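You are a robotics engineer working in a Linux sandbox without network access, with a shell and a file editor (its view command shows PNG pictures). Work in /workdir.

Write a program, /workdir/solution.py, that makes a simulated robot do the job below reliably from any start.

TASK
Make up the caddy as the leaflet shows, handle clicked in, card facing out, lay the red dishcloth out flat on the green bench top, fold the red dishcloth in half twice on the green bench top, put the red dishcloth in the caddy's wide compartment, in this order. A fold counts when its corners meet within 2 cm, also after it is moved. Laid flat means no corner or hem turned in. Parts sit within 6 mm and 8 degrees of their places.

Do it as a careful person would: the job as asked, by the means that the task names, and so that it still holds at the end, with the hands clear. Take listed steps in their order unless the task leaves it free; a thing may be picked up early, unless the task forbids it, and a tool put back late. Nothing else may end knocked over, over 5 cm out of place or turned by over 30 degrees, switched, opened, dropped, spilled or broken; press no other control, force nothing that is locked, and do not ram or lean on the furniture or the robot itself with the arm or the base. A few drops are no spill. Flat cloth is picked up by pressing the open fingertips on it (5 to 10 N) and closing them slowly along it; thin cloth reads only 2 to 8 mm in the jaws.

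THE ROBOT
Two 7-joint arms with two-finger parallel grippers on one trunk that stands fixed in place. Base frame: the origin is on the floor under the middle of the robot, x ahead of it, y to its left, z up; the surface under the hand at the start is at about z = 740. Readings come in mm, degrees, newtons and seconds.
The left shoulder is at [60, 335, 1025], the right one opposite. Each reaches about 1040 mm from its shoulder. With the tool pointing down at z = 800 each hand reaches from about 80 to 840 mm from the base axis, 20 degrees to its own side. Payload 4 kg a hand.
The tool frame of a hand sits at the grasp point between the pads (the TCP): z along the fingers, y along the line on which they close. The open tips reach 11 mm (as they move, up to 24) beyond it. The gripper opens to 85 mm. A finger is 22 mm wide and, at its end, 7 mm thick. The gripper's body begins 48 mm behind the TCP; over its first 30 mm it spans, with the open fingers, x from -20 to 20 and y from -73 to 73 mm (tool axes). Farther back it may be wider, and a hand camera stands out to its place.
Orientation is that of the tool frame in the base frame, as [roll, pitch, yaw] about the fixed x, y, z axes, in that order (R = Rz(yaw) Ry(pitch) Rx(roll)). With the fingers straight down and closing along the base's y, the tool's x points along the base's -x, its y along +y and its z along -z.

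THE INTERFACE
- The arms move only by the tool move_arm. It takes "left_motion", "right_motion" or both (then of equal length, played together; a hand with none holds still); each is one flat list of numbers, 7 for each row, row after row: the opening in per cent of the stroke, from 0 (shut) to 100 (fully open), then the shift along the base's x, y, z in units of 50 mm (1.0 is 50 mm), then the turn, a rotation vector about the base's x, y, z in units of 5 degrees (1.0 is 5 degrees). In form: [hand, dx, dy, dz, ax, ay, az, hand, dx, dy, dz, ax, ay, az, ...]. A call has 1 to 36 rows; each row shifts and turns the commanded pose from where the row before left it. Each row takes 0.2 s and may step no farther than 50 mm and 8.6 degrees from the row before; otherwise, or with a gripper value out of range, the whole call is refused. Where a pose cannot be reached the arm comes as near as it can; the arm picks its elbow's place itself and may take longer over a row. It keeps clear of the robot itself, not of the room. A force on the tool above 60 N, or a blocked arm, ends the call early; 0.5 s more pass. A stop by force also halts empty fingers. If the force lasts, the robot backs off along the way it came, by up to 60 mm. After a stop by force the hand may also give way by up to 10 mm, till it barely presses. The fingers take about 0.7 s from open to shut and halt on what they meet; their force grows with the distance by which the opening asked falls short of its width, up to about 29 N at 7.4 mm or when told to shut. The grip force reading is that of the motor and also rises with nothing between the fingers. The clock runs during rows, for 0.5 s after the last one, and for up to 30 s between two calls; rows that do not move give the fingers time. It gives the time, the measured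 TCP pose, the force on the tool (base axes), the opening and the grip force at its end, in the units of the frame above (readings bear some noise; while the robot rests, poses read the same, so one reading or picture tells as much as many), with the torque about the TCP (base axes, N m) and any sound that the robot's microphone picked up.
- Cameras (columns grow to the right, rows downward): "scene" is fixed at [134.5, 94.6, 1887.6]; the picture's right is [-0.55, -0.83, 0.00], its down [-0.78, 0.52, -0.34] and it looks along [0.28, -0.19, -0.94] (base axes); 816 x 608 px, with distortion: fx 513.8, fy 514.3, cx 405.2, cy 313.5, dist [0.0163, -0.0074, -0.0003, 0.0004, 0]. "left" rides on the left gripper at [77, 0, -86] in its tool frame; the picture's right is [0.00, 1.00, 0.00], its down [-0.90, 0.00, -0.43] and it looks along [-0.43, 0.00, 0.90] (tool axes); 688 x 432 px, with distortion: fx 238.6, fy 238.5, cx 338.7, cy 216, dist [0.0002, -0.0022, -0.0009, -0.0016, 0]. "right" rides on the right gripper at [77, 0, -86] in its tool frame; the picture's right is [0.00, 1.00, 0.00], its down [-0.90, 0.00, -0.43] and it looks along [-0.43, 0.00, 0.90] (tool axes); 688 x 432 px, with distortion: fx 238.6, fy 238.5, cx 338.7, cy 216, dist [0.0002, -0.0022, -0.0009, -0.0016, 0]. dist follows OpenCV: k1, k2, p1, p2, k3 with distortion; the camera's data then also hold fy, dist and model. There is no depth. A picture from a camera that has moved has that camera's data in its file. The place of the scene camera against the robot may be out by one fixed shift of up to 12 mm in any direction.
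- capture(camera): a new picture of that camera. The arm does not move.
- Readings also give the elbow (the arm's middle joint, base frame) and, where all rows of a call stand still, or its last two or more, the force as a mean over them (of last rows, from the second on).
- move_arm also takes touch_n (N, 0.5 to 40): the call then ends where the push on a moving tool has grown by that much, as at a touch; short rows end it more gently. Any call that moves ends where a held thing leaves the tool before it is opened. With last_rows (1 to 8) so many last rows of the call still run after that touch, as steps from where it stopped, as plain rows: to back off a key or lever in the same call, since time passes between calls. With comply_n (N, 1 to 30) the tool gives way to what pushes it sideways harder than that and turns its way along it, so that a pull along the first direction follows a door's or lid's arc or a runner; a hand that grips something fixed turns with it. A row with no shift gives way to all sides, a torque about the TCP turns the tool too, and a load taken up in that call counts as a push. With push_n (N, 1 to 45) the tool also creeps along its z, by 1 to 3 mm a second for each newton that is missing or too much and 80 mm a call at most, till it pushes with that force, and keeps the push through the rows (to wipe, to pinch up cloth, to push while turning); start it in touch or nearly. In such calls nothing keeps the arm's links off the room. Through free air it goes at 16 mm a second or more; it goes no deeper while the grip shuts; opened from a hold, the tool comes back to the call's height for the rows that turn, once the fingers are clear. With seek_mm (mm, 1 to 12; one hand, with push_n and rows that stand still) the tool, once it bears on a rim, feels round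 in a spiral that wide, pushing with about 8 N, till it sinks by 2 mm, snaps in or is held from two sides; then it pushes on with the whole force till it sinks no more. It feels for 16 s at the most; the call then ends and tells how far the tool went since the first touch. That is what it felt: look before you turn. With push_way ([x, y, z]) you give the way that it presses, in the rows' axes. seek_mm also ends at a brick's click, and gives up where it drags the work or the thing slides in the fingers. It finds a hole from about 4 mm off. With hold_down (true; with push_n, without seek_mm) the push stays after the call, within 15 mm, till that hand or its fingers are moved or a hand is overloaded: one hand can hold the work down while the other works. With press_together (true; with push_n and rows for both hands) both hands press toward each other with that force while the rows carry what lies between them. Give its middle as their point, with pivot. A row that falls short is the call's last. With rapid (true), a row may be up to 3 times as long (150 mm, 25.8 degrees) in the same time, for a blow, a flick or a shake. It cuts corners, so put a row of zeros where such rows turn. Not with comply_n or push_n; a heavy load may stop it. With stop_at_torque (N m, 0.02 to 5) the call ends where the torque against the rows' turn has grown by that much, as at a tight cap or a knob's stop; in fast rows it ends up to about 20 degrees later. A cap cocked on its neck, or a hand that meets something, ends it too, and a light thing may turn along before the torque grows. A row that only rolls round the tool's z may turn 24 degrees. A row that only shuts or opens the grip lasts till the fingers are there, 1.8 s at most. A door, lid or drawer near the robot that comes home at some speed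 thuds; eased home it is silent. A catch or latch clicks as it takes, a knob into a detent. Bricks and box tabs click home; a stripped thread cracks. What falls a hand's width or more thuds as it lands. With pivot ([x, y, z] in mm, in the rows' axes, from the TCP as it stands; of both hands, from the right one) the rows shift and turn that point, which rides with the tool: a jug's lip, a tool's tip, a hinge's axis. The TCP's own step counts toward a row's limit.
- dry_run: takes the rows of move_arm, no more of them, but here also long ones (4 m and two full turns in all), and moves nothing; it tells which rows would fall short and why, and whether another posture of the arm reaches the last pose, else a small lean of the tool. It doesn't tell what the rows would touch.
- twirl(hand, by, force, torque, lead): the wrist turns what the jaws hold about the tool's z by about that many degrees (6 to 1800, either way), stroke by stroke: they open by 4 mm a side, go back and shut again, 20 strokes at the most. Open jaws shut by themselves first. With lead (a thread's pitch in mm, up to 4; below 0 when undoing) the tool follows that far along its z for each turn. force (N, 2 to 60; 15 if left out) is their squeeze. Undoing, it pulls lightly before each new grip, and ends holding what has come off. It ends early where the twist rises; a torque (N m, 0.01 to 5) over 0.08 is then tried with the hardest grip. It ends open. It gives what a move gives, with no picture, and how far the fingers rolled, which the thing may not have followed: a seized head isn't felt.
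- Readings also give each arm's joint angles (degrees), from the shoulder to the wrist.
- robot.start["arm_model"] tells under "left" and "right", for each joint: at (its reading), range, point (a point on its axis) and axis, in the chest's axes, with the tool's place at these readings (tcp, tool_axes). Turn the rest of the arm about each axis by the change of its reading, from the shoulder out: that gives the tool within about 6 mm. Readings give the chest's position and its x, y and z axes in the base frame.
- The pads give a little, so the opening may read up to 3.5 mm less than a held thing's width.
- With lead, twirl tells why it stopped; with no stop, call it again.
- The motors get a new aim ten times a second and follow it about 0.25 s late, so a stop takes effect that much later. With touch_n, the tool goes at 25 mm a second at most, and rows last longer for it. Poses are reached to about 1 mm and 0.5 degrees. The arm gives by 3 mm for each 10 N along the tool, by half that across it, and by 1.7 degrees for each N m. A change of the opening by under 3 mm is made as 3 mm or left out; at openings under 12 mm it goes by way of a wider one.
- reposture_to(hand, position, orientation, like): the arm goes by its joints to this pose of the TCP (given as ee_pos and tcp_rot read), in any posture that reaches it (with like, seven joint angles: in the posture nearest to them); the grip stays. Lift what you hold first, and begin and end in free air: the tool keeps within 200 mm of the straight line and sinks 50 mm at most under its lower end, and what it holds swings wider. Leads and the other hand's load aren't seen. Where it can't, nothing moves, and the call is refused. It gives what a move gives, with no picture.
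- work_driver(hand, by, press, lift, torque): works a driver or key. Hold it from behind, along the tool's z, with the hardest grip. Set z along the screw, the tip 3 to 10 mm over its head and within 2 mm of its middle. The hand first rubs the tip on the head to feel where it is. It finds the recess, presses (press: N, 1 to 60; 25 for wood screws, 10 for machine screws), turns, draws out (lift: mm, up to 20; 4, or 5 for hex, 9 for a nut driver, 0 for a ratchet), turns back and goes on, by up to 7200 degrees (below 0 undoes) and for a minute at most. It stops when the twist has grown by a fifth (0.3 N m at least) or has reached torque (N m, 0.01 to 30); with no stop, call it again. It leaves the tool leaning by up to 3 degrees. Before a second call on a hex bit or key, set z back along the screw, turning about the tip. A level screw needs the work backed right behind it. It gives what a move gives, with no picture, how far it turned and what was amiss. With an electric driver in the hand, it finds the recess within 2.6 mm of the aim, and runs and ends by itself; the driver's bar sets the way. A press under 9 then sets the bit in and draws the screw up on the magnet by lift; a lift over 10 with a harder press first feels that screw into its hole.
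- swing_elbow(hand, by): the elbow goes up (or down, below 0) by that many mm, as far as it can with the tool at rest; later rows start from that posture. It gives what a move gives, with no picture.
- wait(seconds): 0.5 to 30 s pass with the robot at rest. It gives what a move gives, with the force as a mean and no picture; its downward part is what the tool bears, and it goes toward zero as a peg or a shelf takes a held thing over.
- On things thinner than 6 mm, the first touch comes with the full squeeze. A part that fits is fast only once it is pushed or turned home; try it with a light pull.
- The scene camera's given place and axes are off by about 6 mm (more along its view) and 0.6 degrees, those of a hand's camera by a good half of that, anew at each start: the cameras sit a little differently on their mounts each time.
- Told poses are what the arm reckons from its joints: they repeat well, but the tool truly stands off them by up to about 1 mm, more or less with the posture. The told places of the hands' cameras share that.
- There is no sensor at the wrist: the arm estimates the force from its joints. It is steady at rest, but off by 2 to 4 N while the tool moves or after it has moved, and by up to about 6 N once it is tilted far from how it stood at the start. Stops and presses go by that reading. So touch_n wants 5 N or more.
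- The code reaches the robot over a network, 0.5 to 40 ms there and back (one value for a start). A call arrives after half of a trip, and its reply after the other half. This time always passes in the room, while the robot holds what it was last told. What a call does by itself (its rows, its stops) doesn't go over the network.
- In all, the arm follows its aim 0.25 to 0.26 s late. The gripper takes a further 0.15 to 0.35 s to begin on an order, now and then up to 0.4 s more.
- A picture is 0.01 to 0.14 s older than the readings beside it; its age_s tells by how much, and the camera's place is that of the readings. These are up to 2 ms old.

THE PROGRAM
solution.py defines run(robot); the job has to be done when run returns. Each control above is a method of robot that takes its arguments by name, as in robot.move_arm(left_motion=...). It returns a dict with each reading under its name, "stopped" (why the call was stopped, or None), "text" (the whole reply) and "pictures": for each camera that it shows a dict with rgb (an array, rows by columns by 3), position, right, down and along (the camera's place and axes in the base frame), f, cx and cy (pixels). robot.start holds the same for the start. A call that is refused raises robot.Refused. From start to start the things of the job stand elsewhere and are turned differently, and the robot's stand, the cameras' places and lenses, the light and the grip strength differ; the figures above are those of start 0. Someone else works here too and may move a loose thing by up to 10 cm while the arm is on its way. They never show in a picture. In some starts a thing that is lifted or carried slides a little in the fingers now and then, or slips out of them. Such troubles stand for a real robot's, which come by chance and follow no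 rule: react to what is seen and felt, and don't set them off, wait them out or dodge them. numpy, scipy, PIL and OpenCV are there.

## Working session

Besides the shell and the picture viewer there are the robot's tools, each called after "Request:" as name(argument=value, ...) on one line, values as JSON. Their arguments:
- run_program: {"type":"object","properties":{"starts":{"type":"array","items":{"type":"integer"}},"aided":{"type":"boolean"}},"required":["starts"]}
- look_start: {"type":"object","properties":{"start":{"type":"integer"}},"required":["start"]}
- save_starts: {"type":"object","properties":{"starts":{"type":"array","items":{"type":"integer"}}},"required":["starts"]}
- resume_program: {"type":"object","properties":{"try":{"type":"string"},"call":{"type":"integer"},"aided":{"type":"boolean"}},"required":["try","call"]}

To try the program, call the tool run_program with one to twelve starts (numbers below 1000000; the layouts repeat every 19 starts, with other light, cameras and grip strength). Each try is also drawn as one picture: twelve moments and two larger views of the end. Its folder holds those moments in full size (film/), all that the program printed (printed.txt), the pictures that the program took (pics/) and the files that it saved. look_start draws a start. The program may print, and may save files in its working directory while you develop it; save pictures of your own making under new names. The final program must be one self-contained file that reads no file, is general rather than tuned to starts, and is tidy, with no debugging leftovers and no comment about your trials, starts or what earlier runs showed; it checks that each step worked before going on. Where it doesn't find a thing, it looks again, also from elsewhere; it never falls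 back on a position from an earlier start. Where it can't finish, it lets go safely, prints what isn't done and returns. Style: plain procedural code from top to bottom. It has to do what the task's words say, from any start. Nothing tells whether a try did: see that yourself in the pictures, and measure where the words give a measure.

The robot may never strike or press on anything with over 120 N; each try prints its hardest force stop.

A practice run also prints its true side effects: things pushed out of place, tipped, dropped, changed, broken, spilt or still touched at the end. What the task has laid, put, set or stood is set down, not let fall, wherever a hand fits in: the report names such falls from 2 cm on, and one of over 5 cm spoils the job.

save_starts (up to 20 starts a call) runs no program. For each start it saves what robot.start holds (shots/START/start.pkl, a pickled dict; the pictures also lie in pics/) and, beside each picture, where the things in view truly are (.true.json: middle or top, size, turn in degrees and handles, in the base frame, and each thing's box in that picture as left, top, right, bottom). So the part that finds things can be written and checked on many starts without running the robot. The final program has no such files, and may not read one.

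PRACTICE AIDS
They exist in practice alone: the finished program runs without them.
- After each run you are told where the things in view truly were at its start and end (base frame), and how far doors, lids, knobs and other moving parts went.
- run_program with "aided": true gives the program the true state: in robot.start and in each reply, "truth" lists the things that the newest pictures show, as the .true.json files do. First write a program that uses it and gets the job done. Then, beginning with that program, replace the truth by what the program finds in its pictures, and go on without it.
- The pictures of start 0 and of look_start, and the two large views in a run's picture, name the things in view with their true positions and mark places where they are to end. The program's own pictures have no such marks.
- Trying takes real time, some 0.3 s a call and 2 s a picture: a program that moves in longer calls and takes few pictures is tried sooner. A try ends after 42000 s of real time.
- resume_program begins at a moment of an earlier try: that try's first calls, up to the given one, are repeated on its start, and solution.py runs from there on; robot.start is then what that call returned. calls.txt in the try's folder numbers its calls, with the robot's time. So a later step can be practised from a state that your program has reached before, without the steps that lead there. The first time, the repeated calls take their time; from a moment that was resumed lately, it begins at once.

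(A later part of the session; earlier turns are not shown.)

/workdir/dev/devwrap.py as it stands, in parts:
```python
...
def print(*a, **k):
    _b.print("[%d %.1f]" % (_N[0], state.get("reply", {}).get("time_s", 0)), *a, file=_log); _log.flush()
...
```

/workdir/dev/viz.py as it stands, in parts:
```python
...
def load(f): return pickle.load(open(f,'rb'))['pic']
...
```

```bash
cd /workdir && cat src/c_camera.py src/f_see_cloth.py src/g_cloth.py
```

```text
# ---------------------------------------------------------------- cameras

def take(camera):
    return state["robot"].capture(camera=camera)["pictures"][camera]


def camera_frame(picture):
    return np.asarray(picture["position"], float), np.stack([picture[k] for k in ("right", "down", "along")], 1)


def project(picture, points, frame=None):
    """Pixels of points in the base frame; what lies behind the camera falls far outside."""
    place, axes = frame or camera_frame(picture)
    local = (np.asarray(points, float) - place) @ axes
    depth = np.maximum(local[..., 2], 1e-3)
    x, y = np.clip(local[..., 0] / depth, -3, 3), np.clip(local[..., 1] / depth, -3, 3)
    k1, k2, p1, p2, k3 = picture["dist"]
    r2 = np.minimum(x * x + y * y, 4.0)
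    gain = 1 + r2 * (k1 + r2 * (k2 + r2 * k3))
    u = picture["cx"] + picture["f"] * (x * gain + 2 * p1 * x * y + p2 * (r2 + 2 * x * x))
    v = picture["cy"] + picture["fy"] * (y * gain + p1 * (r2 + 2 * y * y) + 2 * p2 * x * y)
    return np.stack([u, v], -1)


def plan_view(picture, image, middle, half, z, step=1.0):
    """An image laid onto a level plane; rows run along y and columns along x."""
    ticks = np.arange(-half, half + step / 2, step)
    x, y = np.meshgrid(middle[0] + ticks, middle[1] + ticks)
    uv = project(picture, np.stack([x, y, np.full_like(x, z)], -1)).astype(np.float32)
    return cv2.remap(image, uv[..., 0], uv[..., 1], cv2.INTER_LINEAR)


def view_pose(hand, target, z, yaw):
    """The pose at a height from which the hand's camera has a place in the clear part of its picture."""
    return within_reach(hand, pose(np.asarray(target[:2]) + 25 * heading(yaw), z, yaw))


# ---------------------------------------------------------------- seeing the cloth

def disc(radius):
    return cv2.getStructuringElement(cv2.MORPH_ELLIPSE, (2 * radius + 1, 2 * radius + 1))


def cloth_colours(picture):
    """Each pixel's redness against the bench, and whether it belongs to the cloth."""
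    rgb = cv2.GaussianBlur(picture["rgb"].astype(np.float32), (0, 0), 0.7) + 4
    redness = np.log(rgb[..., 0] / rgb[..., 1])
    blueness = np.log(rgb[..., 2] / rgb[..., 1])
    bench = (redness < -0.03) & (redness > -0.4) & (rgb[..., 1] > 60)
    bench_red, bench_blue = (np.median(c[bench]) if bench.any() else 0.0 for c in (redness, blueness))
    redness, blueness = redness - bench_red, blueness - bench_blue
    red = (redness > 0.6) & (blueness > -0.2 * redness + 0.02) & (rgb[..., 0] > 50)
    red = cv2.morphologyEx(red.astype(np.uint8), cv2.MORPH_OPEN, disc(1))
    pale = (redness > 0.18) & (blueness > -0.06 - 0.3 * redness) & (rgb[..., 0] > 60)
    mask = (red > 0) | (pale & (cv2.dilate(red, disc(14)) > 0))
    return redness, mask.astype(np.float32)


def see_cloth(picture, middle, z=BENCH_Z + 2, half=320):
    """The cloth from above: its outline, its whole red checks and those of its own corners that lie clear."""
    redness, mask = (plan_view(picture, image, middle, half, z) for image in cloth_colours(picture))
    mask = cv2.morphologyEx((mask > 0.5).astype(np.uint8), cv2.MORPH_CLOSE, disc(6))
    found = cv2.findContours(cv2.morphologyEx(mask, cv2.MORPH_OPEN, disc(1)), cv2.RETR_EXTERNAL, cv2.CHAIN_APPROX_NONE)[0]
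    if not found or max(map(cv2.contourArea, found)) < 2500:
        return None
    contour = max(found, key=cv2.contourArea)
    mask = cv2.fillPoly(np.zeros_like(mask), [contour], 1)
    origin = np.asarray(middle[:2], float) - half
    cloth = {"outline": contour[::-1, 0] + origin, "mask": mask, "redness": redness, "origin": origin,
             "area": float(mask.sum()), "middle": np.argwhere(mask).mean(0)[::-1] + origin}
    red = (redness > np.mean(np.percentile(redness[mask > 0], [15, 70]))) & (mask > 0)
    red = cv2.morphologyEx(red.astype(np.uint8), cv2.MORPH_OPEN, disc(2))
    quads = [quad_of(c[:, 0] + origin) for c in cv2.findContours(red, cv2.RETR_EXTERNAL, cv2.CHAIN_APPROX_NONE)[0]]
    cloth["checks"] = [quad for quad in quads if quad is not None]
    cloth["corners"] = [corner for quad in cloth["checks"] for corner in own_corners(cloth, quad)]
    return cloth


def fit_line(points):
    middle = points.mean(0)
    return middle, np.linalg.svd(points - middle, full_matrices=False)[2][0]


def crossing(line, other_line):
    (a, way_a), (b, way_b) = line, other_line
    return a + way_a * np.linalg.lstsq(np.stack([way_a, -way_b], 1), b - a, rcond=None)[0][0]


def quad_of(points):
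    """The four corners of a red patch, anticlockwise, if it is a whole check."""
    middle, size, turn = cv2.minAreaRect(points.astype(np.float32))
    if min(size) < 0.7 * CHECK or max(size) > 1.35 * CHECK:
        return None
    bearing = np.degrees(np.arctan2(*(points - middle).T[::-1]))
    lines = [fit_line(points[np.abs(wrap(bearing - turn - 90 * k)) < 33]) for k in range(4)]
    quad = np.array([crossing(lines[k - 1], lines[k]) for k in range(4)])
    stray = [abs(cv2.pointPolygonTest(quad.astype(np.float32), tuple(p), True)) for p in points[::4]]
    return quad if np.mean(stray) < 1.3 else None


def read_at(cloth, name, points):
    """The values of one of the cloth's maps at places on the bench."""
    at = np.clip(np.round(points - cloth["origin"]).astype(int), 0, len(cloth[name]) - 1)
    return cloth[name][at[..., 1], at[..., 0]]


def own_corners(cloth, quad):
    """The corners of a check at which the cloth ends on two sides, just as the weave's pattern does."""
    beyond = np.arange(0.5, 24)
    ends = []
    for k in range(4):
        a, b = quad[k - 1], quad[k]
        outward = unit(a + b - quad[k - 2] - quad[k - 3])
        cover = read_at(cloth, "mask", np.linspace(a, b, 12)[1:-1, None] + beyond[:, None] * outward)
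        ends.append(min(((cover != (beyond < hem + 1)).sum(1).mean(), hem) for hem in (1.0, STRIPE)))
    corners = []
    for k in range(4):
        (miss_a, hem_a), (miss_b, hem_b) = ends[k], ends[(k + 1) % 4]
        edges = [quad[k - 1] - quad[k], quad[(k + 1) % 4] - quad[k]]
        ways = [unit(edge) for edge in edges]
        flaw = miss_a + miss_b + 12 * abs(ways[0] @ ways[1]) + sum(abs(np.linalg.norm(e) - CHECK) for e in edges) / 2
        if max(miss_a, miss_b) < 5:
            corners.append({"tip": quad[k] - hem_b * ways[0] - hem_a * ways[1], "ways": ways, "flaw": flaw,
                            "inward": unit(ways[0] + ways[1]), "pale": [hem_a == STRIPE, hem_b == STRIPE]})
    return corners


def rectangle_of(cloth, towards):
    """The rectangle round the cloth: its middle, its axis nearest to a way, its length along and across that."""
    middle, size, turn = cv2.minAreaRect(cloth["outline"].astype(np.float32))
    quarters = int(round(wrap(angle_of(towards) - turn) / 90))
    return np.array(middle), heading(turn + 90 * quarters), np.roll(size, quarters)


def section(cloth, point, way):
    """The cloth along a line: the distances from the point at which it lies, and its redness there."""
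    ticks = np.arange(-220, 221)
    band = point + ticks[:, None, None] * way + np.arange(-7, 8)[:, None] * left_of(way)
    inside = np.flatnonzero(read_at(cloth, "mask", band).mean(1) > 0.5)
    if len(inside) < 60:
        raise Trouble("the dishcloth does not lie as expected")
    span = slice(inside[0], inside[-1] + 1)
    return ticks[span], read_at(cloth, "redness", band).mean(1)[span]


def half_way(cloth, point, way):
    """The weave's middle on a line across the cloth; it borders the fourth stripe from the pale hem."""
    ticks, redness = section(cloth, point, way)
    sign = 1 if redness[3:9].mean() < redness[-9:-3].mean() else -1
    near = np.abs(ticks - ticks.mean() - sign * STRIPE / 2) < 22
    paleness = np.clip((redness[near].max() + redness[near].min()) / 2 - redness[near], 0, None)
    return point + way * (np.average(ticks[near], weights=paleness) - sign * STRIPE / 2)


def fold_line(cloth, way):
    """The two ends, right and left, of the line on which the cloth folds in half along a way."""
    middle, way, size = rectangle_of(cloth, way)
    right, left = (half_way(cloth, middle + side * (size[1] / 2 - 28) * left_of(way), way) for side in (-1, 1))
    ticks, _ = section(cloth, (right + left) / 2, unit(left - right))
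    return [(right + left) / 2 + end * unit(left - right) for end in (ticks[0] + 1, ticks[-1] - 1)]


# ---------------------------------------------------------------- handling the cloth

def slide_fingers(hands, opening, drift=None, **options):
    """Opens or shuts the fingers slowly; the hands drift by a level step or sway in their places."""
    count = max(1, int(abs(state["opening"][hands[0]] - opening) / 4))
    plan = {}
    for hand in hands:
        sway = 1.5 * tool_axes(here(hand))[:2, 1]
        steps = [sway * (-1) ** i if drift is None else np.asarray(drift) / count for i in range(count)]
        plan[hand] = [row(hand, here(hand), shifted(here(hand), step), w)
                      for step, w in zip(steps, np.linspace(state["opening"][hand], opening, count + 1)[1:])]
        plan[hand] += [row(hand, here(hand), here(hand), opening)] * 2
        set_opening(hand, opening)
        state["holds"].pop(hand, None)
    play(plan, **options)


def pinch(spots, opening=42.0, press=7.0, drift=None):
    """Presses the open fingertips on the cloth at the given poses and closes them along it."""
    for hand in spots:
        set_opening(hand, opening)
    move_both({h: [at_height(p, np.clip(here(h)[2], 830, 900)), at_height(p, BENCH_Z + TIP + 22)]
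               for h, p in spots.items()})
    move_both({h: [at_height(p, BENCH_Z + TIP + 4)] for h, p in spots.items()}, speed=25, touch_n=10)
    play({h: [row(h, here(h), here(h))] * 3 for h in spots}, push_n=press)
    slide_fingers(list(spots), 0, drift, push_n=press)
    print("pinch", [(h, here(h)[:3], width(h), force(h)) for h in spots])
    move_both({h: [shifted(here(h), dz=25)] for h in spots}, speed=60)
    print("lifted", [(h, width(h)) for h in spots])
    held = [hand for hand in spots if width(hand) > 0.3]
    state["holds"].update({hand: 0.2 for hand in held})
    return len(held) == len(spots)


def sweep(grips, way, path, speed=130.0):
    """Moves hands in formation through (advance along a way, height, backward lean) from their poses."""
    legs = {h: [within_reach(h, pose(p[:2] + advance * way, z, p[3], p[4:] - lean * way)) for advance, z, lean in path]
            for h, p in grips.items()}
    move_both(legs, speed=speed)


def spread(hands, way, opening=50.0, drag=15.0):
    """Undoes pinches on the bench: the rear fingers hold the cloth while the front ones draw the ridge flat."""
    play({h: [row(h, here(h), here(h))] * 7 for h in hands}, push_n=8)
    print("down", [(h, here(h)[:3], width(h), force(h)) for h in hands])
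    slide_fingers(hands, opening, way * opening / 2, push_n=9)
    print("spread", [(h, here(h)[:3], width(h), force(h)) for h in hands])
    if drag:
        move_both({h: [shifted(here(h), way * drag)] for h in hands}, speed=30, push_n=6)
    move_both({h: [shifted(here(h), dz=70)] for h in hands}, speed=150)
```

```bash
cd /workdir && cat dev/build.py dev/devwrap.py dev/common.py dev/mock.py dev/viz.py dev/m1.py
```

```text
import sys, glob
src = ''.join(open(f).read() for f in sorted(glob.glob('/workdir/src/*.py')))
if len(sys.argv) > 1:
    src = src.replace('def run(robot):', 'def real_run(robot):') + open('/workdir/dev/devwrap.py').read() + open('/workdir/dev/common.py').read() + ''.join(open(a).read() for a in sys.argv[1:])
compile(src, 'solution.py', 'exec')
open('/workdir/solution.py', 'w').write(src)


# ======== dev ========
import time as _time, pickle as _pickle, builtins as _b, sys as _sys
np.set_printoptions(precision=1, suppress=True, linewidth=220)
_log = open("log.txt", "w")
def print(*a, **k):
    _b.print("[%d %.1f]" % (_N[0], state.get("reply", {}).get("time_s", 0)), *a, file=_log); _log.flush()
_N = [0]; _REC = []
class _Proxy:
    def __init__(s, r): s.r = r; s.start = r.start; s.Refused = r.Refused; s.truth = {t["name"]: t for t in r.start.get("truth", [])}
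    def __getattr__(s, name):
        f = getattr(s.r, name)
        def call(**kw):
            out = f(**kw); _N[0] += 1
            for t in out.get("truth", []) or []: s.truth[t["name"]] = t
            rec = {k: v for k, v in out.items() if k not in ("pictures",)}
            rec.update(call=name, n=_N[0], kw=kw, wall=_time.time(), who=[fr.f_code.co_name for fr in _frames()])
            if name == "capture":
                p = dict(out["pictures"][kw["camera"]]); cv2.imwrite("p%03d.png" % _N[0], np.ascontiguousarray(p.pop("rgb")[:, :, ::-1])); rec["pic"] = p
            with open("rec.pkl", "ab") as fh: _pickle.dump(rec, fh)
            if out.get("stopped") and "as was asked" not in out["stopped"]: print("STOP", out["stopped"][:110])
            return out
        return call
def _frames():
    f = _sys._getframe(2); o = []
    while f and len(o) < 7: o.append(f); f = f.f_back
    return o
def T(name): return state["robot"].truth.get(name)
def TC():
    c = T("red dishcloth")
    if c:
        oc = np.array(c["own_corners"]); print("   cloth", oc.astype(int).tolist(), "sides", np.linalg.norm(oc - np.roll(oc, -1, 0), axis=1).round(), "open", c["lies_open"], "top", c["top_z"])
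def dev_init(robot):
    state.update(robot=robot, holds={}, opening={h: (robot.start[h + "_width"] if robot.start[h + "_grasp_force"] < 8 else 0) for h in HANDS}); note(robot.start)
def run(robot):
    import traceback
    try: dev_main(_Proxy(robot))
    except Exception: print(traceback.format_exc()); _b.print("EXC", traceback.format_exc()[-300:])
def park_caddy():
    b = np.array(T("green bench top")["top"]); C = T("teal caddy"); a = C["yaw"]
    g = np.array(C["centre"][:2]) - 58.4 * heading(a) - 12 * heading(a + 90)
    h = "right"; to = b[:2] + [-220, -440 - 58]
    opts = [(y, y + wrap(90 - a)) for y in [a + 90 + 180 * k for k in range(-4, 5)]]
    y0, y1 = min(opts, key=lambda o: max(abs(o[0] - easy_yaw(h, g)), abs(o[1] - easy_yaw(h, to))))
    set_opening(h, 40)
    move(h, pose(g, 900, y0), pose(g, 780, y0)); grip(h, 0)
    move(h, pose(g, 800, y0), pose(to, 800, y1), pose(to, 781, y1), speed=150)
    grip(h, 40); move(h, pose(to, 950, y1), rest_pose(h))
def OC():
    take("scene"); c = T("red dishcloth"); return np.array(c["own_corners"])
def overview(xy):
    set_opening("left", 85)
    move_both({"right": [rest_pose("right")], "left": [pose(np.array(xy[:2]) + [0, 20], 1030, 180)]})
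    take("left"); TC(); return np.array(T("red dishcloth")["own_corners"])[:, :2]
def pinch_edge(l, r, into, inset=30, opening=42, press=7):
    """diagonal pinch of two corners; returns drift directions"""
    e = unit(l - r); n = np.array([-e[1], e[0]]); n *= np.sign(n @ into)
    inward = {"left": unit(n - e), "right": unit(n + e)}; tips = {"left": l, "right": r}
    spots = {h: pose(tips[h] + inset * inward[h], 0, nearest_yaw(h, tips[h], angle_of(inward[h]), near=easy_yaw(h, tips[h]))) for h in HANDS}
    ok = pinch(spots, opening, press, {"left": -e * opening * .35, "right": e * opening * .35})
    return ok, angle_of(e)
def ends(oc, far):
    c = oc[np.argsort(oc[:, 0])[2:] if far else np.argsort(oc[:, 0])[:2]]
    r, l = c[np.argsort(c[:, 1])]; return l, r
def take_edge(oc, far):
    for inset in (30, 36):
        ok, a = pinch_edge(*ends(oc, far), np.array([-1. if far else 1., 0]), inset)
        if ok: return a
        state["holds"].clear(); move_both({h: [shifted(here(h), dz=-23)] for h in HANDS})
        let_go(HANDS, 42, {"left": (0, 15), "right": (0, -15)}, push_n=3); oc = overview(oc.mean(0))
    raise Trouble("no edge")
def pair(mid, z, a, span, yaws, lean=0):
    """poses of both hands; a = direction from right hand to left hand"""
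    e = heading(a)
    return {h: pose(np.array(mid) + SIDE_OF[h] * e * span / 2, z, yaws[h] + a, -SIDE_OF[h] * e * lean) for h in HANDS}
def go(*legs, **k): return move_both({h: [l[h] for l in legs] for h in HANDS}, **k)
def corners3(): return np.array(T("red dishcloth")["own_corners"])
"""kinematic mock: python dev/mock.py START"""
import sys, os, pickle, json, runpy, numpy as np, cv2
sys.path.insert(0, '/workdir')
from scipy.spatial.transform import Rotation as Rot
from dev.viz import project
class Refused(Exception): pass
class Mock:
    Refused = Refused
    def __init__(s, i):
        s.start = pickle.load(open(f'/workdir/shots/{i}/start.pkl', 'rb'))
        T = {}
        for c in ['scene', 'left', 'right']:
            for t in json.load(open(f'/workdir/shots/{i}/pics/000_{c}.true.json'))['things']: T[t['name']] = t
        s.T = T; s.start['truth'] = list(T.values()); s.t = 0
        s.p = {h: np.array(s.start[h + '_ee_pos']) for h in ('left', 'right')}
        s.R = {h: Rot.from_euler('xyz', s.start[h + '_tcp_rot'], degrees=True).as_matrix() for h in s.p}
        s.w = {h: 85. for h in s.p}; s.yaw = {h: 0. if s.start[h + '_joint angles'][6] * (1 if h == 'left' else -1) > 0 else 360. for h in s.p}
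    def reply(s, stopped=None):
        r = dict(stopped=stopped, text='', time_s=s.t, pictures={}, truth=s.start['truth'])
        for h in s.p:
            sh = np.array([60, 335 if h == 'left' else -335, 1025]); d = s.p[h] - sh
            j7 = np.degrees(np.arctan2(d[1], d[0])) + 180 - s.yaw[h]
            r.update({h + '_ee_pos': list(s.p[h]), h + '_tcp_rot': list(Rot.from_matrix(s.R[h]).as_euler('xyz', degrees=True)), h + '_wrist_force': [0, 0, 0], h + '_mean force': [0, 0, 0], h + '_moment': [0, 0, 0], h + '_width': max(s.w[h], 2.5), h + '_grasp_force': 0, h + '_joint angles': [0] * 6 + [j7 * (1 if h == 'left' else -1)]})
        return r
    def move_arm(s, left_motion=None, right_motion=None, **kw):
        for h, m in (('left', left_motion), ('right', right_motion)):
            if m is None: continue
            m = np.array(m).reshape(-1, 7); k = 3 if kw.get('rapid') else 1
            assert 1 <= len(m) <= 36
            for r in m:
                if not (np.linalg.norm(r[1:4]) <= k + 1e-6 and np.linalg.norm(r[4:]) * 5 <= 8.6 * k and 0 <= r[0] <= 100): raise Refused(str(r))
                s.p[h] = s.p[h] + r[1:4] * 50; s.R[h] = Rot.from_rotvec(r[4:] * 5, degrees=True).as_matrix() @ s.R[h]; s.w[h] = r[0] * .85; s.yaw[h] += r[6] * 5
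                if kw.get('touch_n') and s.p[h][2] < 765: s.p[h][2] = 765
            sh = np.array([60, 335 if h == 'left' else -335, 1025]); d = s.p[h] - sh
            st = np.linalg.norm(d - 310 * s.R[h][:, 2]); j7 = np.degrees(np.arctan2(d[1], d[0])) + 180 - s.yaw[h]
            if st > 715 or abs(j7) > 165: print('  WARN', h, s.p[h].round(), 'stretch %.0f j7 %.0f' % (st, j7))
        s.t += len(left_motion or right_motion) / 7 * .2 + .5
        return s.reply()
    def wait(s, seconds): s.t += seconds; return s.reply()
    def capture(s, camera):
        p = dict(s.start['pictures'][camera])
        if camera != 'scene':
            R = s.R[camera]; p.update(position=s.p[camera] + R @ [77, 0, -86], right=R @ [0, 1, 0], down=R @ [-.903, 0, -.43], along=R @ [-.43, 0, .903])
            im = np.zeros((432, 688, 3), np.uint8); im[:] = (130, 160, 150)
            c = np.array(s.T['red dishcloth']['centre']); c[2] = 741
            q = c + np.array([[125, 125, 0], [125, -125, 0], [-125, -125, 0], [-125, 125, 0]]) @ Rot.from_euler('z', 10, degrees=True).as_matrix()
            cv2.fillPoly(im, [project(p, q).astype(np.int32)], (200, 70, 70)); p['rgb'] = im
        return dict(stopped=None, text='', pictures={camera: p}, truth=s.start['truth'])
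if __name__ == '__main__':
    os.makedirs('/tmp/mock', exist_ok=True); os.chdir('/tmp/mock'); os.system('rm -f *')
    m = Mock(int(sys.argv[1])); runpy.run_path('/workdir/solution.py')['run'](m)
    print('sim time', m.t); os.system('tail -%s log.txt | cut -c1-200' % (sys.argv[2] if len(sys.argv) > 2 else 12))
import cv2, numpy as np, pickle, glob
def load(f): return pickle.load(open(f,'rb'))['pic']
def bgr(p): return np.ascontiguousarray(p['rgb'][:,:,::-1])
def sheet(ims, cols, out='pics/a.png', s=1.0):
    ims=[cv2.resize(i,None,fx=s,fy=s,interpolation=cv2.INTER_AREA if s<1 else cv2.INTER_CUBIC) if s!=1 else i for i in ims]
    H=max(i.shape[0] for i in ims); W=max(i.shape[1] for i in ims)
    rows=(len(ims)+cols-1)//cols
    o=np.zeros((rows*H,cols*W,3),np.uint8)
    for k,i in enumerate(ims): o[k//cols*H:k//cols*H+i.shape[0],k%cols*W:k%cols*W+i.shape[1]]=i
    cv2.imwrite(out,o)
def project(p, P):
    d = np.asarray(P, float) - p['position']
    z = d @ p['along']; x = d @ p['right'] / z; y = d @ p['down'] / z
    k1, k2, p1, p2, k3 = p['dist']; r2 = x*x + y*y; g = 1 + k1*r2 + k2*r2*r2
    return np.stack([p['cx'] + p['f']*(x*g + 2*p1*x*y + p2*(r2 + 2*x*x)), p['cy'] + p['fy']*(y*g + p1*(r2 + 2*y*y) + 2*p2*x*y)], -1)
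def ortho(p, c, half, z=741, res=1.0, yaw=0):
    """x up, y left"""
    t = np.arange(half, -half, -res); X, Y = np.meshgrid(t, t, indexing='ij')
    a = np.radians(yaw); X, Y = X*np.cos(a) - Y*np.sin(a), X*np.sin(a) + Y*np.cos(a)
    uv = project(p, np.stack([X + c[0], Y + c[1], np.full_like(X, z)], -1)).astype(np.float32)
    return cv2.remap(bgr(p), uv[..., 0], uv[..., 1], cv2.INTER_CUBIC)
def recs(run):
    o = []
    with open(run + '/rec.pkl', 'rb') as f:
        while True:
            try: r = pickle.load(f)
            except EOFError: break
            if 'pic' in r: r['file'] = run + '/p%03d.png' % r['n']
            o.append(r)
    return o
def pic(r):
    p = dict(r['pic']); p['rgb'] = np.ascontiguousarray(cv2.imread(r['file'])[:, :, ::-1]); return p
def shots(run): return [r for r in recs(run) if 'pic' in r]
def tr(r, name): return next((t for t in r.get('truth', []) if t['name'] == name), None)
def label(im, s): cv2.putText(im, s, (4, 18), 0, .6, (0, 0, 0), 3); cv2.putText(im, s, (4, 18), 0, .6, (0, 255, 255), 1); return im
def lib():
    g = {}; exec(''.join(open(f).read() for f in sorted(glob.glob('/workdir/src/*.py'))), g)
    import types; m = types.ModuleType('m'); m.__dict__.update(g); return m
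def planar(p, O, A, B, ra, rb, res=0.25, grid=10):
    """image on the plane O + a A + b B; a to the right, b up"""
    a = np.arange(ra[0], ra[1], res); b = np.arange(rb[1], rb[0], -res); X, Y = np.meshgrid(a, b)
    uv = project(p, np.asarray(O) + X[..., None]*np.asarray(A) + Y[..., None]*np.asarray(B)).astype(np.float32)
    im = cv2.remap(bgr(p), uv[..., 0], uv[..., 1], cv2.INTER_CUBIC)
    if grid:
        for v in range(int(np.ceil(ra[0]/grid))*grid, int(ra[1]), grid):
            x = int((v-ra[0])/res); cv2.line(im, (x, 0), (x, 6), (0, 0, 255), 1)
            if v % (2*grid) == 0: cv2.putText(im, str(v), (x-10, 18), 0, .38, (0, 0, 255), 1)
            for w in range(int(np.ceil(rb[0]/grid))*grid, int(rb[1]), grid):
                y = int((rb[1]-w)/res); im[min(y, im.shape[0]-1), min(x, im.shape[1]-1)] = (0, 0, 255); 
                cv2.circle(im, (x, y), 1, (0, 0, 255), -1) if v % (2*grid) == 0 and w % (2*grid) == 0 else None
        for w in range(int(np.ceil(rb[0]/grid))*grid, int(rb[1]), grid):
            y = int((rb[1]-w)/res); cv2.line(im, (0, y), (6, y), (0, 0, 255), 1)
            if w % (2*grid) == 0: cv2.putText(im, str(w), (8, y+4), 0, .38, (0, 0, 255), 1)
    return im
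def axes2(yaw):
    a = np.radians(yaw); return np.array([np.cos(a), np.sin(a), 0]), np.array([-np.sin(a), np.cos(a), 0])
import sys; sys.path.insert(0,'/workdir')
from dev.viz import *
from scipy.optimize import least_squares
from scipy.spatial.transform import Rotation as Rot
from scipy.ndimage import map_coordinates
def corr(p,m):
    A=np.stack([p[k] for k in('right','down','along')],1); q=dict(p)
    q['position']=np.array(p['position'])+A@m[:3]; A=A@Rot.from_rotvec(m[3:6],degrees=True).as_matrix()
    q['right'],q['down'],q['along']=A.T; return q
def bundle(ps, model, x0, cue, reach=(8,4,2.5,2.5), fix=(), prior=None):
    """model(x)-> pts, tang, outward ; x[:6] mount"""
    x=np.array(x0,float); ims=[cv2.GaussianBlur(cue(p['rgb'].astype(np.float32)),(0,0),.7) for p in ps]
    for rr in reach:
        P,Tn,Ou=model(x); M=[]
        for p,im in zip(ps,ims):
            q=corr(p,x); uv=project(q,P); t=project(q,P+Tn)-uv; n=np.stack([t[:,1],-t[:,0]],1); n/=np.linalg.norm(n,axis=1)[:,None]
            n*=np.sign(np.sum(n*(project(q,P+Ou)-uv),1))[:,None]
            ok=(np.sum((q['position']-P)*Ou,1)<-5)&(uv[:,0]>5)&(uv[:,0]<683)&(uv[:,1]>5)&(uv[:,1]<250)
            s=np.arange(-rr-1,rr+1.01,.25); S=uv[:,None]+s[None,:,None]*n[:,None]
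            pr=map_coordinates(im,[S[...,1],S[...,0]],order=3); g=-(pr[:,4:]-pr[:,:-4]); s=s[2:-2]
            k=g.argmax(1); ok&=(k>0)&(k<len(s)-1)&(g.max(1)>5); k=np.clip(k,1,len(s)-2); i=np.arange(len(k))
            d=s[k]+.125*(g[i,k-1]-g[i,k+1])/(g[i,k-1]-2*g[i,k]+g[i,k+1]-1e-9)
            M.append((ok,n[ok],(uv+d[:,None]*n)[ok]))
        free=[i for i in range(len(x)) if i not in fix]
        def res(v):
            y=x.copy(); y[free]=v; P=model(y)[0]
            return np.concatenate([np.sum((project(corr(p,y),P[ok])-e)*n,1) for p,(ok,n,e) in zip(ps,M)])
        r=least_squares(res,x[free],loss='soft_l1',f_scale=.3); x[free]=r.x
    print('n',len(r.fun),'mad',np.median(abs(r.fun)).round(3)); return x
def rect(hx,hy,z,m=10,n=25):
    t=np.linspace(-1,1,n); P=[];T=[];O=[]
    for s in(1,-1):
        P+=[[s*hx,v*(hy-m),z] for v in t]+[[v*(hx-m),s*hy,z] for v in t]; T+=[[0,1,0]]*n+[[1,0,0]]*n; O+=[[s,0,0]]*n+[[0,s,0]]*n
    return np.array(P,float),np.array(T,float),np.array(O,float)
def place(m,c,yaw):
    R=Rot.from_euler('z',yaw,degrees=True).as_matrix(); return m[0]@R.T+[c[0],c[1],0],m[1]@R.T,m[2]@R.T
if __name__=='__main__':
    np.set_printoptions(precision=2,suppress=True,linewidth=200)
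    ps=[load(f'runs/003_start2/c{i}.pkl') for i in range(8)]
    A,B=axes2(64); O=np.array([476,-231,780.])-11.5*B
    model=lambda x: place(rect(x[9],x[10],x[11]),x[6:8],x[8])
    x0=[0,0,-4,0,0,0,O[0],O[1],64,154,103,780]
    x=bundle(ps,model,x0,lambda r:-r[...,0]); print(x)
    x=bundle(ps,model,x0,lambda r:-r[...,0],fix=[11]); print(x)
    np.save('dev/c_fit.npy',x)
    print(bundle(ps[::2],model,x,lambda r:-r[...,0],fix=[9,10,11]))
    print(bundle(ps[0:5:4],model,x,lambda r:-r[...,0],fix=[9,10,11]))
```

```bash
cd /workdir && cat dev/e6.py dev/e13.py dev/e15.py dev/old_see.py dev/calls.py dev/cl.py dev/raw.py dev/v1.py; ls runs; python -c "
import json
for t in json.load(open('shots/0/pics/000_scene.true.json'))['things']: print(t)
"
```

```text
SIDE = 290.0
def corner_spot(hand, k, inset=20):
    s = k["tip"] + inset * k["inward"]
    yaw = nearest_yaw(hand, s, angle_of(k["inward"]), near=easy_yaw(hand, s))
    state["flip", hand] = wrap(yaw - angle_of(k["inward"]))
    return pose(s, 0, yaw)
def yaw_for(hand, xy, inward):
    return nearest_yaw(hand, xy, inward + state["flip", hand], 360)
def show(k): print("corner", k["tip"], "angle %.0f" % k["angle"], k["lengths"], "blunt %.1f" % k["blunt"], k["inward"])
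def trail(hand, zone):
    way = np.array([0, SIDE_OF[hand]], float); o = other(hand)
    start, end = zone - way * 170, zone + way * 220
    yaw = nearest_yaw(hand, start, angle_of(way))
    top = within_reach(hand, pose(start, BENCH_Z + TIP + SIDE * 1.414 + 5, yaw))
    set_opening(o, 85)
    move(o, rest_pose(o))
    move(hand, within_reach(hand, shifted(here(hand), dz=200)), top)
    take("scene"); TC()
    move(hand, within_reach(hand, pose(zone + way * 80, BENCH_Z + 230, yaw)), pose(end, BENCH_Z + 130, yaw), speed=180)
    tip_at = end - way * 330
    move(o, view_pose(o, tip_at, 960, nearest_yaw(o, tip_at, 180, 360)))
    p = take(o); TC()
    k = trailing_corner(cloth_outline(p, tip_at), -way); show(k)
    return k
def get(hand, k, tries=(20, 28, 36)):
    for inset in tries:
        if pinch({hand: corner_spot(hand, k, inset)}): return
    raise Trouble("no pinch")
def dev_main(robot):
    dev_init(robot); ready_arms(); print(robot.start["left_joint angles"], state["reply"]["left_joint angles"], state["reply"]["right_joint angles"])
    b = np.array(T("green bench top")["top"]); front = b[0] - 395
    park_caddy()
    zone = np.array([front + 180, np.clip(b[1] - 45, -80, 60)])
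    m = np.array(T("red dishcloth")["centre"][:2])
    move("left", view_pose("left", m, 980, 180))
    k = trailing_corner(cloth_outline(take("left"), m), unit([-1, -1])); show(k); TC()
    get("left", k)
    k = trail("left", zone)
    get("right", k)
    grip("left", 60); move("left", shifted(here("left"), dz=80))
    k = trail("right", zone)
    i = int(np.argmax(k["lengths"])); w = k["ways"][i]; n = k["ways"][1 - i]; n = unit(n - (n @ w) * w)
    d = np.clip(k["lengths"][i] - 15, 60, 110)
    s = k["tip"] + d * w + 14 * n
    if not pinch({"left": pose(s, 0, nearest_yaw("left", s, angle_of(n)))}): raise Trouble("P")
    span = 0.9 * np.hypot(SIDE - 28, SIDE - 14 - d)
    hl, hr = here("left"), here("right")
    P = lambda x, z: {h: within_reach(h, pose([x, zone[1] + SIDE_OF[h] * span / 2], z, y)) for h, y in (("left", hl[3]), ("right", hr[3]))}
    legs = [P(front + 20, 1040), P(front + 200, 870), P(front + 310, 810)]
    move_both({h: [shifted(here(h), dz=60), legs[0][h]] for h in HANDS}); take("scene"); TC()
    move_both({h: [legs[1][h], legs[2][h]] for h in HANDS}, speed=170)
    grip("left", 50); set_opening("left", 85)
    at = np.array([front + 110, zone[1] + 30])
    move("left", shifted(here("left"), dz=100), view_pose("left", at, 960, 180))
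    p = take("left"); TC()
    k = trailing_corner(cloth_outline(p, at), np.array([-1., 0])); show(k)
    get("left", k)
    span = SIDE - 35
    hl, hr = here("left"), here("right")
    hl[3] = yaw_for("left", zone, 225); hr[3] = yaw_for("right", zone, 135)
    legs = [P(front + 100, 1050), P(front - 10, 1050), P(front - 10, 950), P(front + 100, 850), P(front + 300, 790), P(front + 320, 768)]
    move_both({h: [shifted(here(h), dz=80), legs[0][h]] for h in HANDS}); take("scene"); TC()
    move_both({h: [l[h] for l in legs[1:]] for h in HANDS}, speed=170); take("scene"); TC()
    let_go(HANDS)
    set_opening("left", 85)
    move_both({"right": [rest_pose("right")], "left": [view_pose("left", zone, 1050, 180)]})
    take("left"); TC()
def abreast(spots):
    move_both({h: [shifted(at_height(spots[h], 950), [0, 150 * SIDE_OF[h]]), at_height(spots[h], 900)] for h in HANDS})
def view(xy):
    set_opening("left", 85)
    move_both({"right": [rest_pose("right")], "left": [pose(np.array(xy[:2]), 1030, 180)]})
    p = take("left"); TC(); p["position"] = np.array(p["position"]) + state.get("bias", 0)
    cl = see_cloth(p, xy); cl["oc"] = corners3(); return cl
def release(grips, way, adv, lean, opening):
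    for h in grips: set_opening(h, opening); state["holds"].pop(h, None)
    sweep(grips, way, [(adv + 3, 774, lean), (adv + 6, 776, lean), (adv + 9, 778, lean)], 15)
    sweep(grips, way, [(adv + 25, 830, lean), (adv + 25, 890, 0)], 150)
def dev_main(robot):
    dev_init(robot)
    for h in HANDS: ready_arm(h)
    cl = view([400, 20]); oc = cl["oc"]
    d = [oc[np.argmin(np.linalg.norm(oc[:, :2] - k["tip"], axis=1))] - [*k["tip"], 0] for k in cl["corners"]]; print(d)
    state["bias"] = np.append(np.median([v[:2] for v in d if v[2] < 750], 0), 0); print("bias", state["bias"])
    X = np.array([1., 0]); Y = np.array([0, 1.]); y0 = 20
    l, r = ends(oc[:, :2], True); e = unit(l - r); a = angle_of(e) - 90; n = heading(a)
    spots = {"left": pose(l - 15 * e - 39 * n, 0, 270 + a), "right": pose(r + 15 * e - 39 * n, 0, 90 + a)}
    if not pinch(spots): raise Trouble("pinch")
    G = {"left": pose([0, y0 + 131], 0, 270), "right": pose([0, y0 - 131], 0, 90)}
    sweep(G, X, [(400, 900, 0), (255, 1020, 0)], 200)
    sweep(G, X, [(300, 975, 0), (470, 795, 0), (474, 767, 0)], 150); TC()
    spread(HANDS, X)
    cl = view([410, 20]); oc = cl["oc"][:, :2]
    r, l = fold_line(cl, X); e = unit(l - r); a = angle_of(e) - 90; print("mid", l, r)
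    spots = {"left": pose(l - 16 * e, 0, 270 + a), "right": pose(r + 16 * e, 0, 90 + a)}
    if not pinch(spots): raise Trouble("pinch")
    TC()
    G = {"left": pose([0, y0 + 129], 0, 270), "right": pose([0, y0 - 129], 0, 90)}
    sweep(G, X, [(370, 900, 0), (255, 915, 0)], 160); take("scene"); TC()
    sweep(G, X, [(320, 880, 0), (420, 800, 15), (460, 771, 20)]); TC()
    release(G, X, 460, 20, 24)
    cl = view([400, 20]); oc = cl["oc"][:, :2]
    far, near = fold_line(cl, Y); n = unit(far - near); a = angle_of(n); print("mid", near, far)
    spots = {"left": pose(near + 17 * n, 0, a, 5 * n), "right": pose(far - 15 * n, 0, 180 + a, -5 * n)}
    abreast(spots)
    if not pinch(spots, 46): raise Trouble("pinch")
    TC()
    G = {"left": pose([335, 0], 0, 0, 5 * X), "right": pose([446, 0], 0, 180, -5 * X)}
    sweep(G, -Y, [(-40, 900, 0), (-130, 915, 0)], 160); take("scene"); TC()
    sweep(G, -Y, [(-60, 880, 0), (50, 800, 8), (100, 772, 10)]); TC()
    release(G, -Y, 100, 10, 30)
    cl = view([400, -20]); c = cl["oc"][:, :2].mean(0)
    G = {"left": pose([c[0] + 18, 0], 0, 0, 5 * X), "right": pose([c[0] + 127, 0], 0, 180, -5 * X)}
    spots = {h: shifted(G[h], (c[1] - 40) * Y) for h in HANDS}
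    abreast(spots)
    if not pinch(spots, 50): raise Trouble("pinch")
    sweep(G, Y, [(c[1] - 80, 890, 0), (-80, 890, 0)], 160); take("scene"); TC()
    sweep(G, Y, [(-60, 850, 0), (10, 795, 0), (10, 770, 0)]); TC()
    spread(HANDS, Y, 52, 0)
    cl = view([400, -20]); c = cl["oc"][:, :2].mean(0); d = unit(cl["middle"] - c)
    move("left", rest_pose("left"))
    s = pose(c + 50 * d, 0, nearest_yaw("right", c, angle_of(d) + 90))
    if not pinch({"right": s}, 50): raise Trouble("pinch")
    G = {"right": s}
    sweep(G, -d, [(-60, 920, 0), (-120, 920, 0)], 160); take("scene"); TC()
    sweep(G, -d, [(-100, 880, 0), (10, 795, 0), (10, 770, 0)]); TC()
    spread(["right"], -d, 52, 0)
    view([400, -20])
def abreast(spots):
    move_both({h: [shifted(at_height(spots[h], 950), [0, 150 * SIDE_OF[h]]), at_height(spots[h], 900)] for h in HANDS})
def view(xy):
    set_opening("left", 85)
    move_both({"right": [rest_pose("right")], "left": [pose(np.array(xy[:2]), 1030, 180)]})
    p = take("left"); TC(); p["position"] = np.array(p["position"]) + [-.4, 1.3, 0]
    cl = see_cloth(p, xy); cl["oc"] = corners3(); return cl
def release(grips, way, adv, lean, opening):
    for h in grips: set_opening(h, opening); state["holds"].pop(h, None)
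    sweep(grips, way, [(adv + 2, 773, lean), (adv + 4, 775, lean), (adv + 6, 777, lean)], 12)
    take("left"); take("right")
    sweep(grips, way, [(adv + 10, 830, lean), (adv + 10, 890, 0)], 150)
def dev_main(robot):
    dev_init(robot); X = np.array([1., 0]); Y = np.array([0, 1.])
    cl = view([400, 20])
    far, near = fold_line(cl, Y); n = unit(far - near); a = angle_of(n); print("mid", near, far)
    spots = {"left": pose(near + 27 * n, 0, a, 5 * n), "right": pose(far - 15 * n, 0, 180 + a, -5 * n)}
    abreast(spots)
    if not pinch(spots, 46, 6): raise Trouble("pinch")
    span = np.linalg.norm((here("left") - here("right"))[:2]) - 2; print("span", span)
    G = {"left": pose([345, 0], 0, 0, 5 * X), "right": pose([345 + span, 0], 0, 180, -5 * X)}
    sweep(G, -Y, [(-40, 900, 0), (-150, 915, 0)], 140); TC(); print(width("left"), width("right"))
    sweep(G, -Y, [(-90, 885, 0), (20, 810, 0), (80, 773, 0)]); TC(); print(width("left"), width("right"))
    release(G, -Y, 80, 0, 34)
    for k in range(2):
        cl = view([400, -20]); m, w, size = rectangle_of(cl, -Y); print("rect", m, w, size)
        edge = section(cl, m, w)[0][-1]; print("lip", m + edge * w)
        spots = {h: pose(G[h][:2] - Y * (80 + 15), 0, G[h][3], G[h][4:] + 8 * Y) for h in HANDS}
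        abreast(spots)
        for h in HANDS: set_opening(h, 48)
        move_both({h: [at_height(p, 800)] for h, p in spots.items()}); take("left"); take("right")
        if not pinch(spots, 48, 5, 16 * Y): raise Trouble("pinch")
        sweep(G, -Y, [(20, 900, 0), (-80, 925, 0)], 140); TC(); print(width("left"), width("right"))
        sweep(G, -Y, [(-80, 895, 0), (-45, 875, 0), (45, 800, 0), (80, 773, 0)]); TC(); print(width("left"), width("right"))
        release(G, -Y, 80, 0, 34)
    view([400, -20])


# ---------------------------------------------------------------- seeing the cloth

def disc(radius):
    return cv2.getStructuringElement(cv2.MORPH_ELLIPSE, (2 * radius + 1, 2 * radius + 1))


def cloth_mask(picture):
    """The pixels of the cloth: its red checks and the pale stripes among them."""
    rgb = cv2.GaussianBlur(picture["rgb"].astype(np.float32), (0, 0), 0.8) + 4
    redness = np.log(rgb[..., 0] / rgb[..., 1])
    blueness = np.log(rgb[..., 2] / rgb[..., 1])
    bench = (redness < -0.03) & (redness > -0.4) & (rgb[..., 1] > 60)
    bench_red, bench_blue = (np.median(c[bench]) if bench.any() else 0.0 for c in (redness, blueness))
    redness, blueness = redness - bench_red, blueness - bench_blue
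    red = (redness > 0.6) & (blueness > -0.2 * redness + 0.02) & (rgb[..., 0] > 50)
    red = cv2.morphologyEx(red.astype(np.uint8), cv2.MORPH_OPEN, disc(1))
    pale = (redness > 0.19) & (blueness > -0.08) & (rgb[..., 0] > 60)
    mask = (red > 0) | (pale & (cv2.dilate(red, disc(12)) > 0))
    mask = cv2.morphologyEx(mask.astype(np.uint8), cv2.MORPH_CLOSE, disc(3))
    return cv2.morphologyEx(mask, cv2.MORPH_OPEN, disc(1))


def cloth_outline(picture, middle, half=300, z=BENCH_Z + 1):
    """The cloth's outline on the bench as points about 1 mm apart, anticlockwise."""
    plan = plan_view(picture, cloth_mask(picture) * np.uint8(255), middle, half, z)
    found = cv2.findContours((plan > 127).astype(np.uint8), cv2.RETR_EXTERNAL, cv2.CHAIN_APPROX_NONE)[0]
    if not found or max(map(cv2.contourArea, found)) < 1500:
        return None
    points = max(found, key=cv2.contourArea)[::-1, 0].astype(float) + np.asarray(middle[:2]) - half
    length = np.append(0, np.cumsum(np.linalg.norm(np.diff(points, axis=0), axis=1)))
    return np.stack([np.interp(np.arange(0, length[-1]), length, c) for c in points.T], 1)


def fit_line(points):
    middle = points.mean(0)
    way = np.linalg.svd(points - middle)[2][0]
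    return middle, way * np.sign(way @ (points[-1] - points[0]))


def corner_at(outline, index):
    """The corner at a point of the outline: its tip, the ways and straight lengths of its two edges."""
    sides = [outline[(index + sign * np.arange(260)) % len(outline)] for sign in (1, -1)]
    (a, way_a), (b, way_b) = (fit_line(side[6:36]) for side in sides)
    angle = np.degrees(np.arccos(np.clip(way_a @ way_b, -1, 1)))
    tip = outline[index]
    if 30 < angle < 150:
        tip = a + way_a * np.linalg.solve(np.stack([way_a, -way_b], 1), b - a)[0]
    lengths = []
    for side in sides:
        length = 20
        while length < 250:
            middle, way = fit_line(side[4:length + 10])
            if np.abs((side[4:length + 10] - middle) @ [-way[1], way[0]]).max() > 2.5 + length / 60:
                break
            length += 10
        lengths.append(length)
    return {"tip": tip, "ways": [way_a, way_b], "lengths": lengths, "angle": angle, "sides": sides,
            "inward": unit(way_a + way_b), "blunt": np.linalg.norm(tip - outline[index])}


def trailing_corner(outline, way):
    """The sharpest point near the outline's far end along a way."""
    reach = outline @ way
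    before, after = np.roll(outline, 18, 0) - outline, np.roll(outline, -18, 0) - outline
    sharp = np.sum(before * after, 1) / (np.linalg.norm(before, axis=1) * np.linalg.norm(after, axis=1) + 1e-6)
    convex = after[:, 0] * before[:, 1] - after[:, 1] * before[:, 0] > 0
    return corner_at(outline, int(np.argmax(reach + 30 * np.where(convex, sharp, -1))))
import sys; sys.path.insert(0,'/workdir')
from dev.viz import *
a,b=int(sys.argv[2]),int(sys.argv[3]); t=0
for r in recs(sys.argv[1]):
    if a<=r['n']<=b:
        if r['call']=='capture': print(r['n'],'cap',r['kw']['camera'],r['who'][1:3]); continue
        hs=[h for h in('left','right') if h+'_motion' in r['kw'] or r['kw'].get('hand')==h]
        print(r['n'],'%.1f'%(r['time_s']-t),[w for w in r['who'] if w not in('play','move_both','move','run','dev_main','<module>','_run_code','_run_module_code','run_path')][:2],{k:v for k,v in r['kw'].items() if 'motion' not in k},*['%s n%d %s w%.1f F%s j%s'%(h[0],len(r['kw'].get(h+'_motion',[]))//7,r[h+'_ee_pos'],r[h+'_width'],r[h+'_wrist_force'],[round(x) for x in r[h+'_joint angles']] if len(sys.argv)>4 else '') for h in hs],(r['stopped'] or '')[:50], *[l for l in r['text'].split('\n') if ':' not in l[:30] and not l.startswith('stopped') and 'allow' not in l])
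    t=r.get('time_s',t)
"""sheet of plan views of the hand pictures with true corners: cl.py run... """
import sys; sys.path.insert(0,'/workdir')
from dev.viz import *
def cloth_view(r, half=230, res=1.25):
    p=pic(r); c=tr(r,'red dishcloth')
    if not c: return label(cv2.resize(bgr(p),(int(2*half/res),)*2),str(r['n']))
    oc=np.array(c['own_corners']); m=np.array(c['centre']); im=ortho(p,m,half,res=res)
    for i,q in enumerate(oc):
        u=(int((m[1]+half-q[1])/res),int((m[0]+half-q[0])/res)); cv2.circle(im,u,3,(255,0,0),1); cv2.putText(im,'%d:%d'%(i,q[2]-740),(u[0]+4,u[1]-4),0,.4,(255,0,0),1)
    return label(im,'%s %d %.2f'%(r['file'].split('/')[-2][4:],r['n'],c['lies_open']))
if __name__=='__main__':
    cols=int(sys.argv[1]); ims=[]
    for run in sys.argv[2:]:
        a=[cloth_view(r) for r in shots(run) if r['kw']['camera']!='scene']
        ims+=a+[a[0]*0]*(-len(a)%cols)
    sheet(ims,cols)
"""raw.py run cols scale [from] [to]: sheet of pictures cropped round the cloth"""
import sys; sys.path.insert(0,'/workdir')
from dev.viz import *
ims=[]; a=int(sys.argv[4]) if len(sys.argv)>4 else 0; b=int(sys.argv[5]) if len(sys.argv)>5 else 9999
for r in shots(sys.argv[1]):
    if not a<=r['n']<=b: continue
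    p=pic(r); c=tr(r,'red dishcloth'); im=bgr(p)
    if r['kw']['camera']=='scene':
        if not c: continue
        u=project(p,c['centre']).astype(int); im=cv2.copyMakeBorder(im,120,120,120,120,0); im=cv2.resize(im[u[1]:u[1]+240,u[0]:u[0]+240],(320,320))
    else: im=im[:320,130:550].copy()
    ims.append(label(im,'%d %s'%(r['n'],r['kw']['camera'])))
sheet(ims,int(sys.argv[2]),s=float(sys.argv[3]))
import sys,time; sys.path.insert(0,'/workdir')
from dev.viz import *
L=lib(); np.set_printoptions(precision=1,suppress=True)
def draw(p,cl,oc,m,name,half=230,res=1.5):
    im=ortho(p,[*m[:2],0],half,res=res); U=lambda q:(int((m[1]+half-q[1])/res),int((m[0]+half-q[0])/res))
    if cl:
        cv2.polylines(im,[np.array([U(q) for q in cl['outline']])],True,(0,255,255),1)
        for q in cl['checks']: cv2.polylines(im,[np.array([U(v) for v in q])],True,(255,255,255),1)
        for k in cl['corners']: cv2.circle(im,U(k['tip']),6,(0,255,0),2); cv2.putText(im,'%.0f'%k['flaw'],U(k['tip']+[8,-8]),0,.5,(0,0,0),2)
    for q in oc: cv2.circle(im,U(q),2,(255,0,0),-1)
    return label(im,name)
if __name__=='__main__':
    ims=[]; good=[]; bad=[]; sizes={}
    for run in sorted(glob.glob('runs/*')):
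        if not glob.glob(run+'/rec.pkl'): continue
        for r in shots(run):
            c=tr(r,'red dishcloth')
            if not c or r['kw']['camera']=='scene': continue
            p=pic(r); oc=np.array(c['own_corners']); t=time.time(); cl=L.see_cloth(p,c['centre']); t=time.time()-t
            if not cl: continue
            sizes.setdefault(run.split('start')[1],[]).extend(np.linalg.norm(q-np.roll(q,1,0),axis=1).mean() for q in cl['checks'])
            for k in cl['corners']:
                d=np.linalg.norm(oc[:,:2]-k['tip'],axis=1); (good if d.min()<15 else bad).append((k['flaw'],d.min(),run[5:],r['n']))
            if c['lies_open']<.7 or 1: ims.append(draw(p,cl,oc,c['centre'],'%s %d'%(run[5:],r['n'])))
    print(len(ims),t); print('good',np.sort([g[0] for g in good])); print('err',np.percentile([g[1] for g in good],[50,90])); print('bad',[(round(b[0],1),round(b[1]),b[2],b[3]) for b in sorted(bad)])
    print({k:round(np.median(v),1) for k,v in sizes.items() if v})
    a,b=int(sys.argv[1]),int(sys.argv[2]); sheet(ims[a:b],6)
002_start0
003_start2
004_start2
005_start1
005_start11
005_start6
006_start1
006_start11
006_start6
007_start1
007_start11
007_start16
007_start6
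008_start1
008_start11
008_start16
008_start6
009_start1
009_start12
009_start14
009_start3
009_start6
009_start8
010_start6
011_start1
012_start6
013_start6
014_start6
015_start6
016_start6
017_start6
018_start6
019_start6
020_start6
{'name': 'teal caddy', 'centre': [429.0, -233.0, 760.0], 'size': [310.0, 249.0, 40.0], 'yaw': -129.0, 'tilt': 0, 'foot_top_z': [740.0, 780.0], 'box': [386, 245, 525, 351]}
{'name': 'white caddy insert', 'centre': [435.0, 285.0, 771.0], 'size': [80.0, 196.0, 50.0], 'yaw': -4.0, 'tilt': 0, 'foot_top_z': [746.0, 796.0], 'box': [210, 375, 311, 453]}
{'name': 'dish gel bottle', 'centre': [341.0, 364.0, 810.0], 'size': [41.0, 41.0, 129.0], 'yaw': -94.0, 'tilt': 0, 'foot_top_z': [746.0, 875.0], 'box': [225, 459, 260, 483]}
{'name': 'scouring powder tub', 'centre': [336.0, 293.0, 796.0], 'size': [47.0, 47.0, 100.0], 'yaw': -94.0, 'tilt': 0, 'foot_top_z': [746.0, 846.0], 'box': [259, 440, 292, 467]}
{'name': 'pot brush', 'centre': [330.0, 221.0, 790.0], 'size': [43.0, 43.0, 88.0], 'yaw': -94.0, 'tilt': 0, 'foot_top_z': [746.0, 834.0], 'box': [297, 426, 322, 449]}
{'name': 'combo price card', 'centre': [273.0, 348.0, 773.0], 'size': [90.0, 1.0, 55.0], 'yaw': -94.0, 'tilt': 2, 'foot_top_z': [746.0, 801.0], 'box': [245, 485, 292, 508]}
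{'name': 'green scouring pad', 'centre': [263.0, 236.0, 771.0], 'size': [62.0, 20.0, 50.0], 'yaw': -94.0, 'tilt': 0, 'foot_top_z': [746.0, 796.0], 'box': [302, 458, 336, 481]}
{'name': 'teal caddy handle', 'centre': [500.0, 280.0, 811.0], 'size': [6.0, 183.0, 130.0], 'yaw': -4.0, 'tilt': 0, 'foot_top_z': [746.0, 876.0], 'box': [208, 360, 288, 408]}
{'name': 'red dishcloth', 'centre': [490.0, -12.0, 760.0], 'corners': [[402.0, -32.0, 757.0], [530.0, -99.0, 752.0], [607.0, 41.0, 752.0], [415.0, 45.0, 741.0]], 'top_z': 802.0, 'own_corners': [[465.0, 60.0, 741.0], [405.0, -28.0, 786.0], [488.0, -119.0, 772.0], [592.0, 7.0, 741.0]], 'lies_open': 0.28, 'box': [319, 285, 403, 365]}
{'name': 'green bench top', 'top': [620.0, -35.0, 740.0], 'size': [1200.0, 790.0], 'yaw': 90.0}
{'name': "caddy's wide compartment", 'top': [389.0, -264.0, 744.0], 'size': [196.0, 198.0], 'yaw': -129.0}
{'name': 'caddy parts tray', 'centre': [386.0, 289.0, 755.0], 'size': [220.0, 290.0, 30.0], 'yaw': -94.0, 'tilt': 0, 'foot_top_z': [740.0, 770.0], 'box': [207, 355, 346, 522]}
{'name': 'caddy leaflet', 'centre': [772.0, -89.0, 873.0], 'size': [420.0, 193.0, 265.0], 'yaw': -80.0, 'tilt': 0, 'foot_top_z': [740.0, 1005.0], 'box': [240, 84, 418, 300]}
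{'name': 'yellow t-shirt', 'centre': [748.0, 360.0, 772.0], 'corners': [[647.0, 410.0, 744.0], [795.0, 242.0, 748.0], [847.0, 315.0, 742.0], [677.0, 459.0, 743.0]], 'top_z': 851.0, 'own_corners': [[669.0, 355.0, 741.0], [741.0, 363.0, 741.0], [797.0, 261.0, 741.0], [693.0, 437.0, 741.0]], 'lies_open': 0.2, 'neck': [832.0, 337.0, 745.0], 'box': [127, 281, 164, 367]}
```

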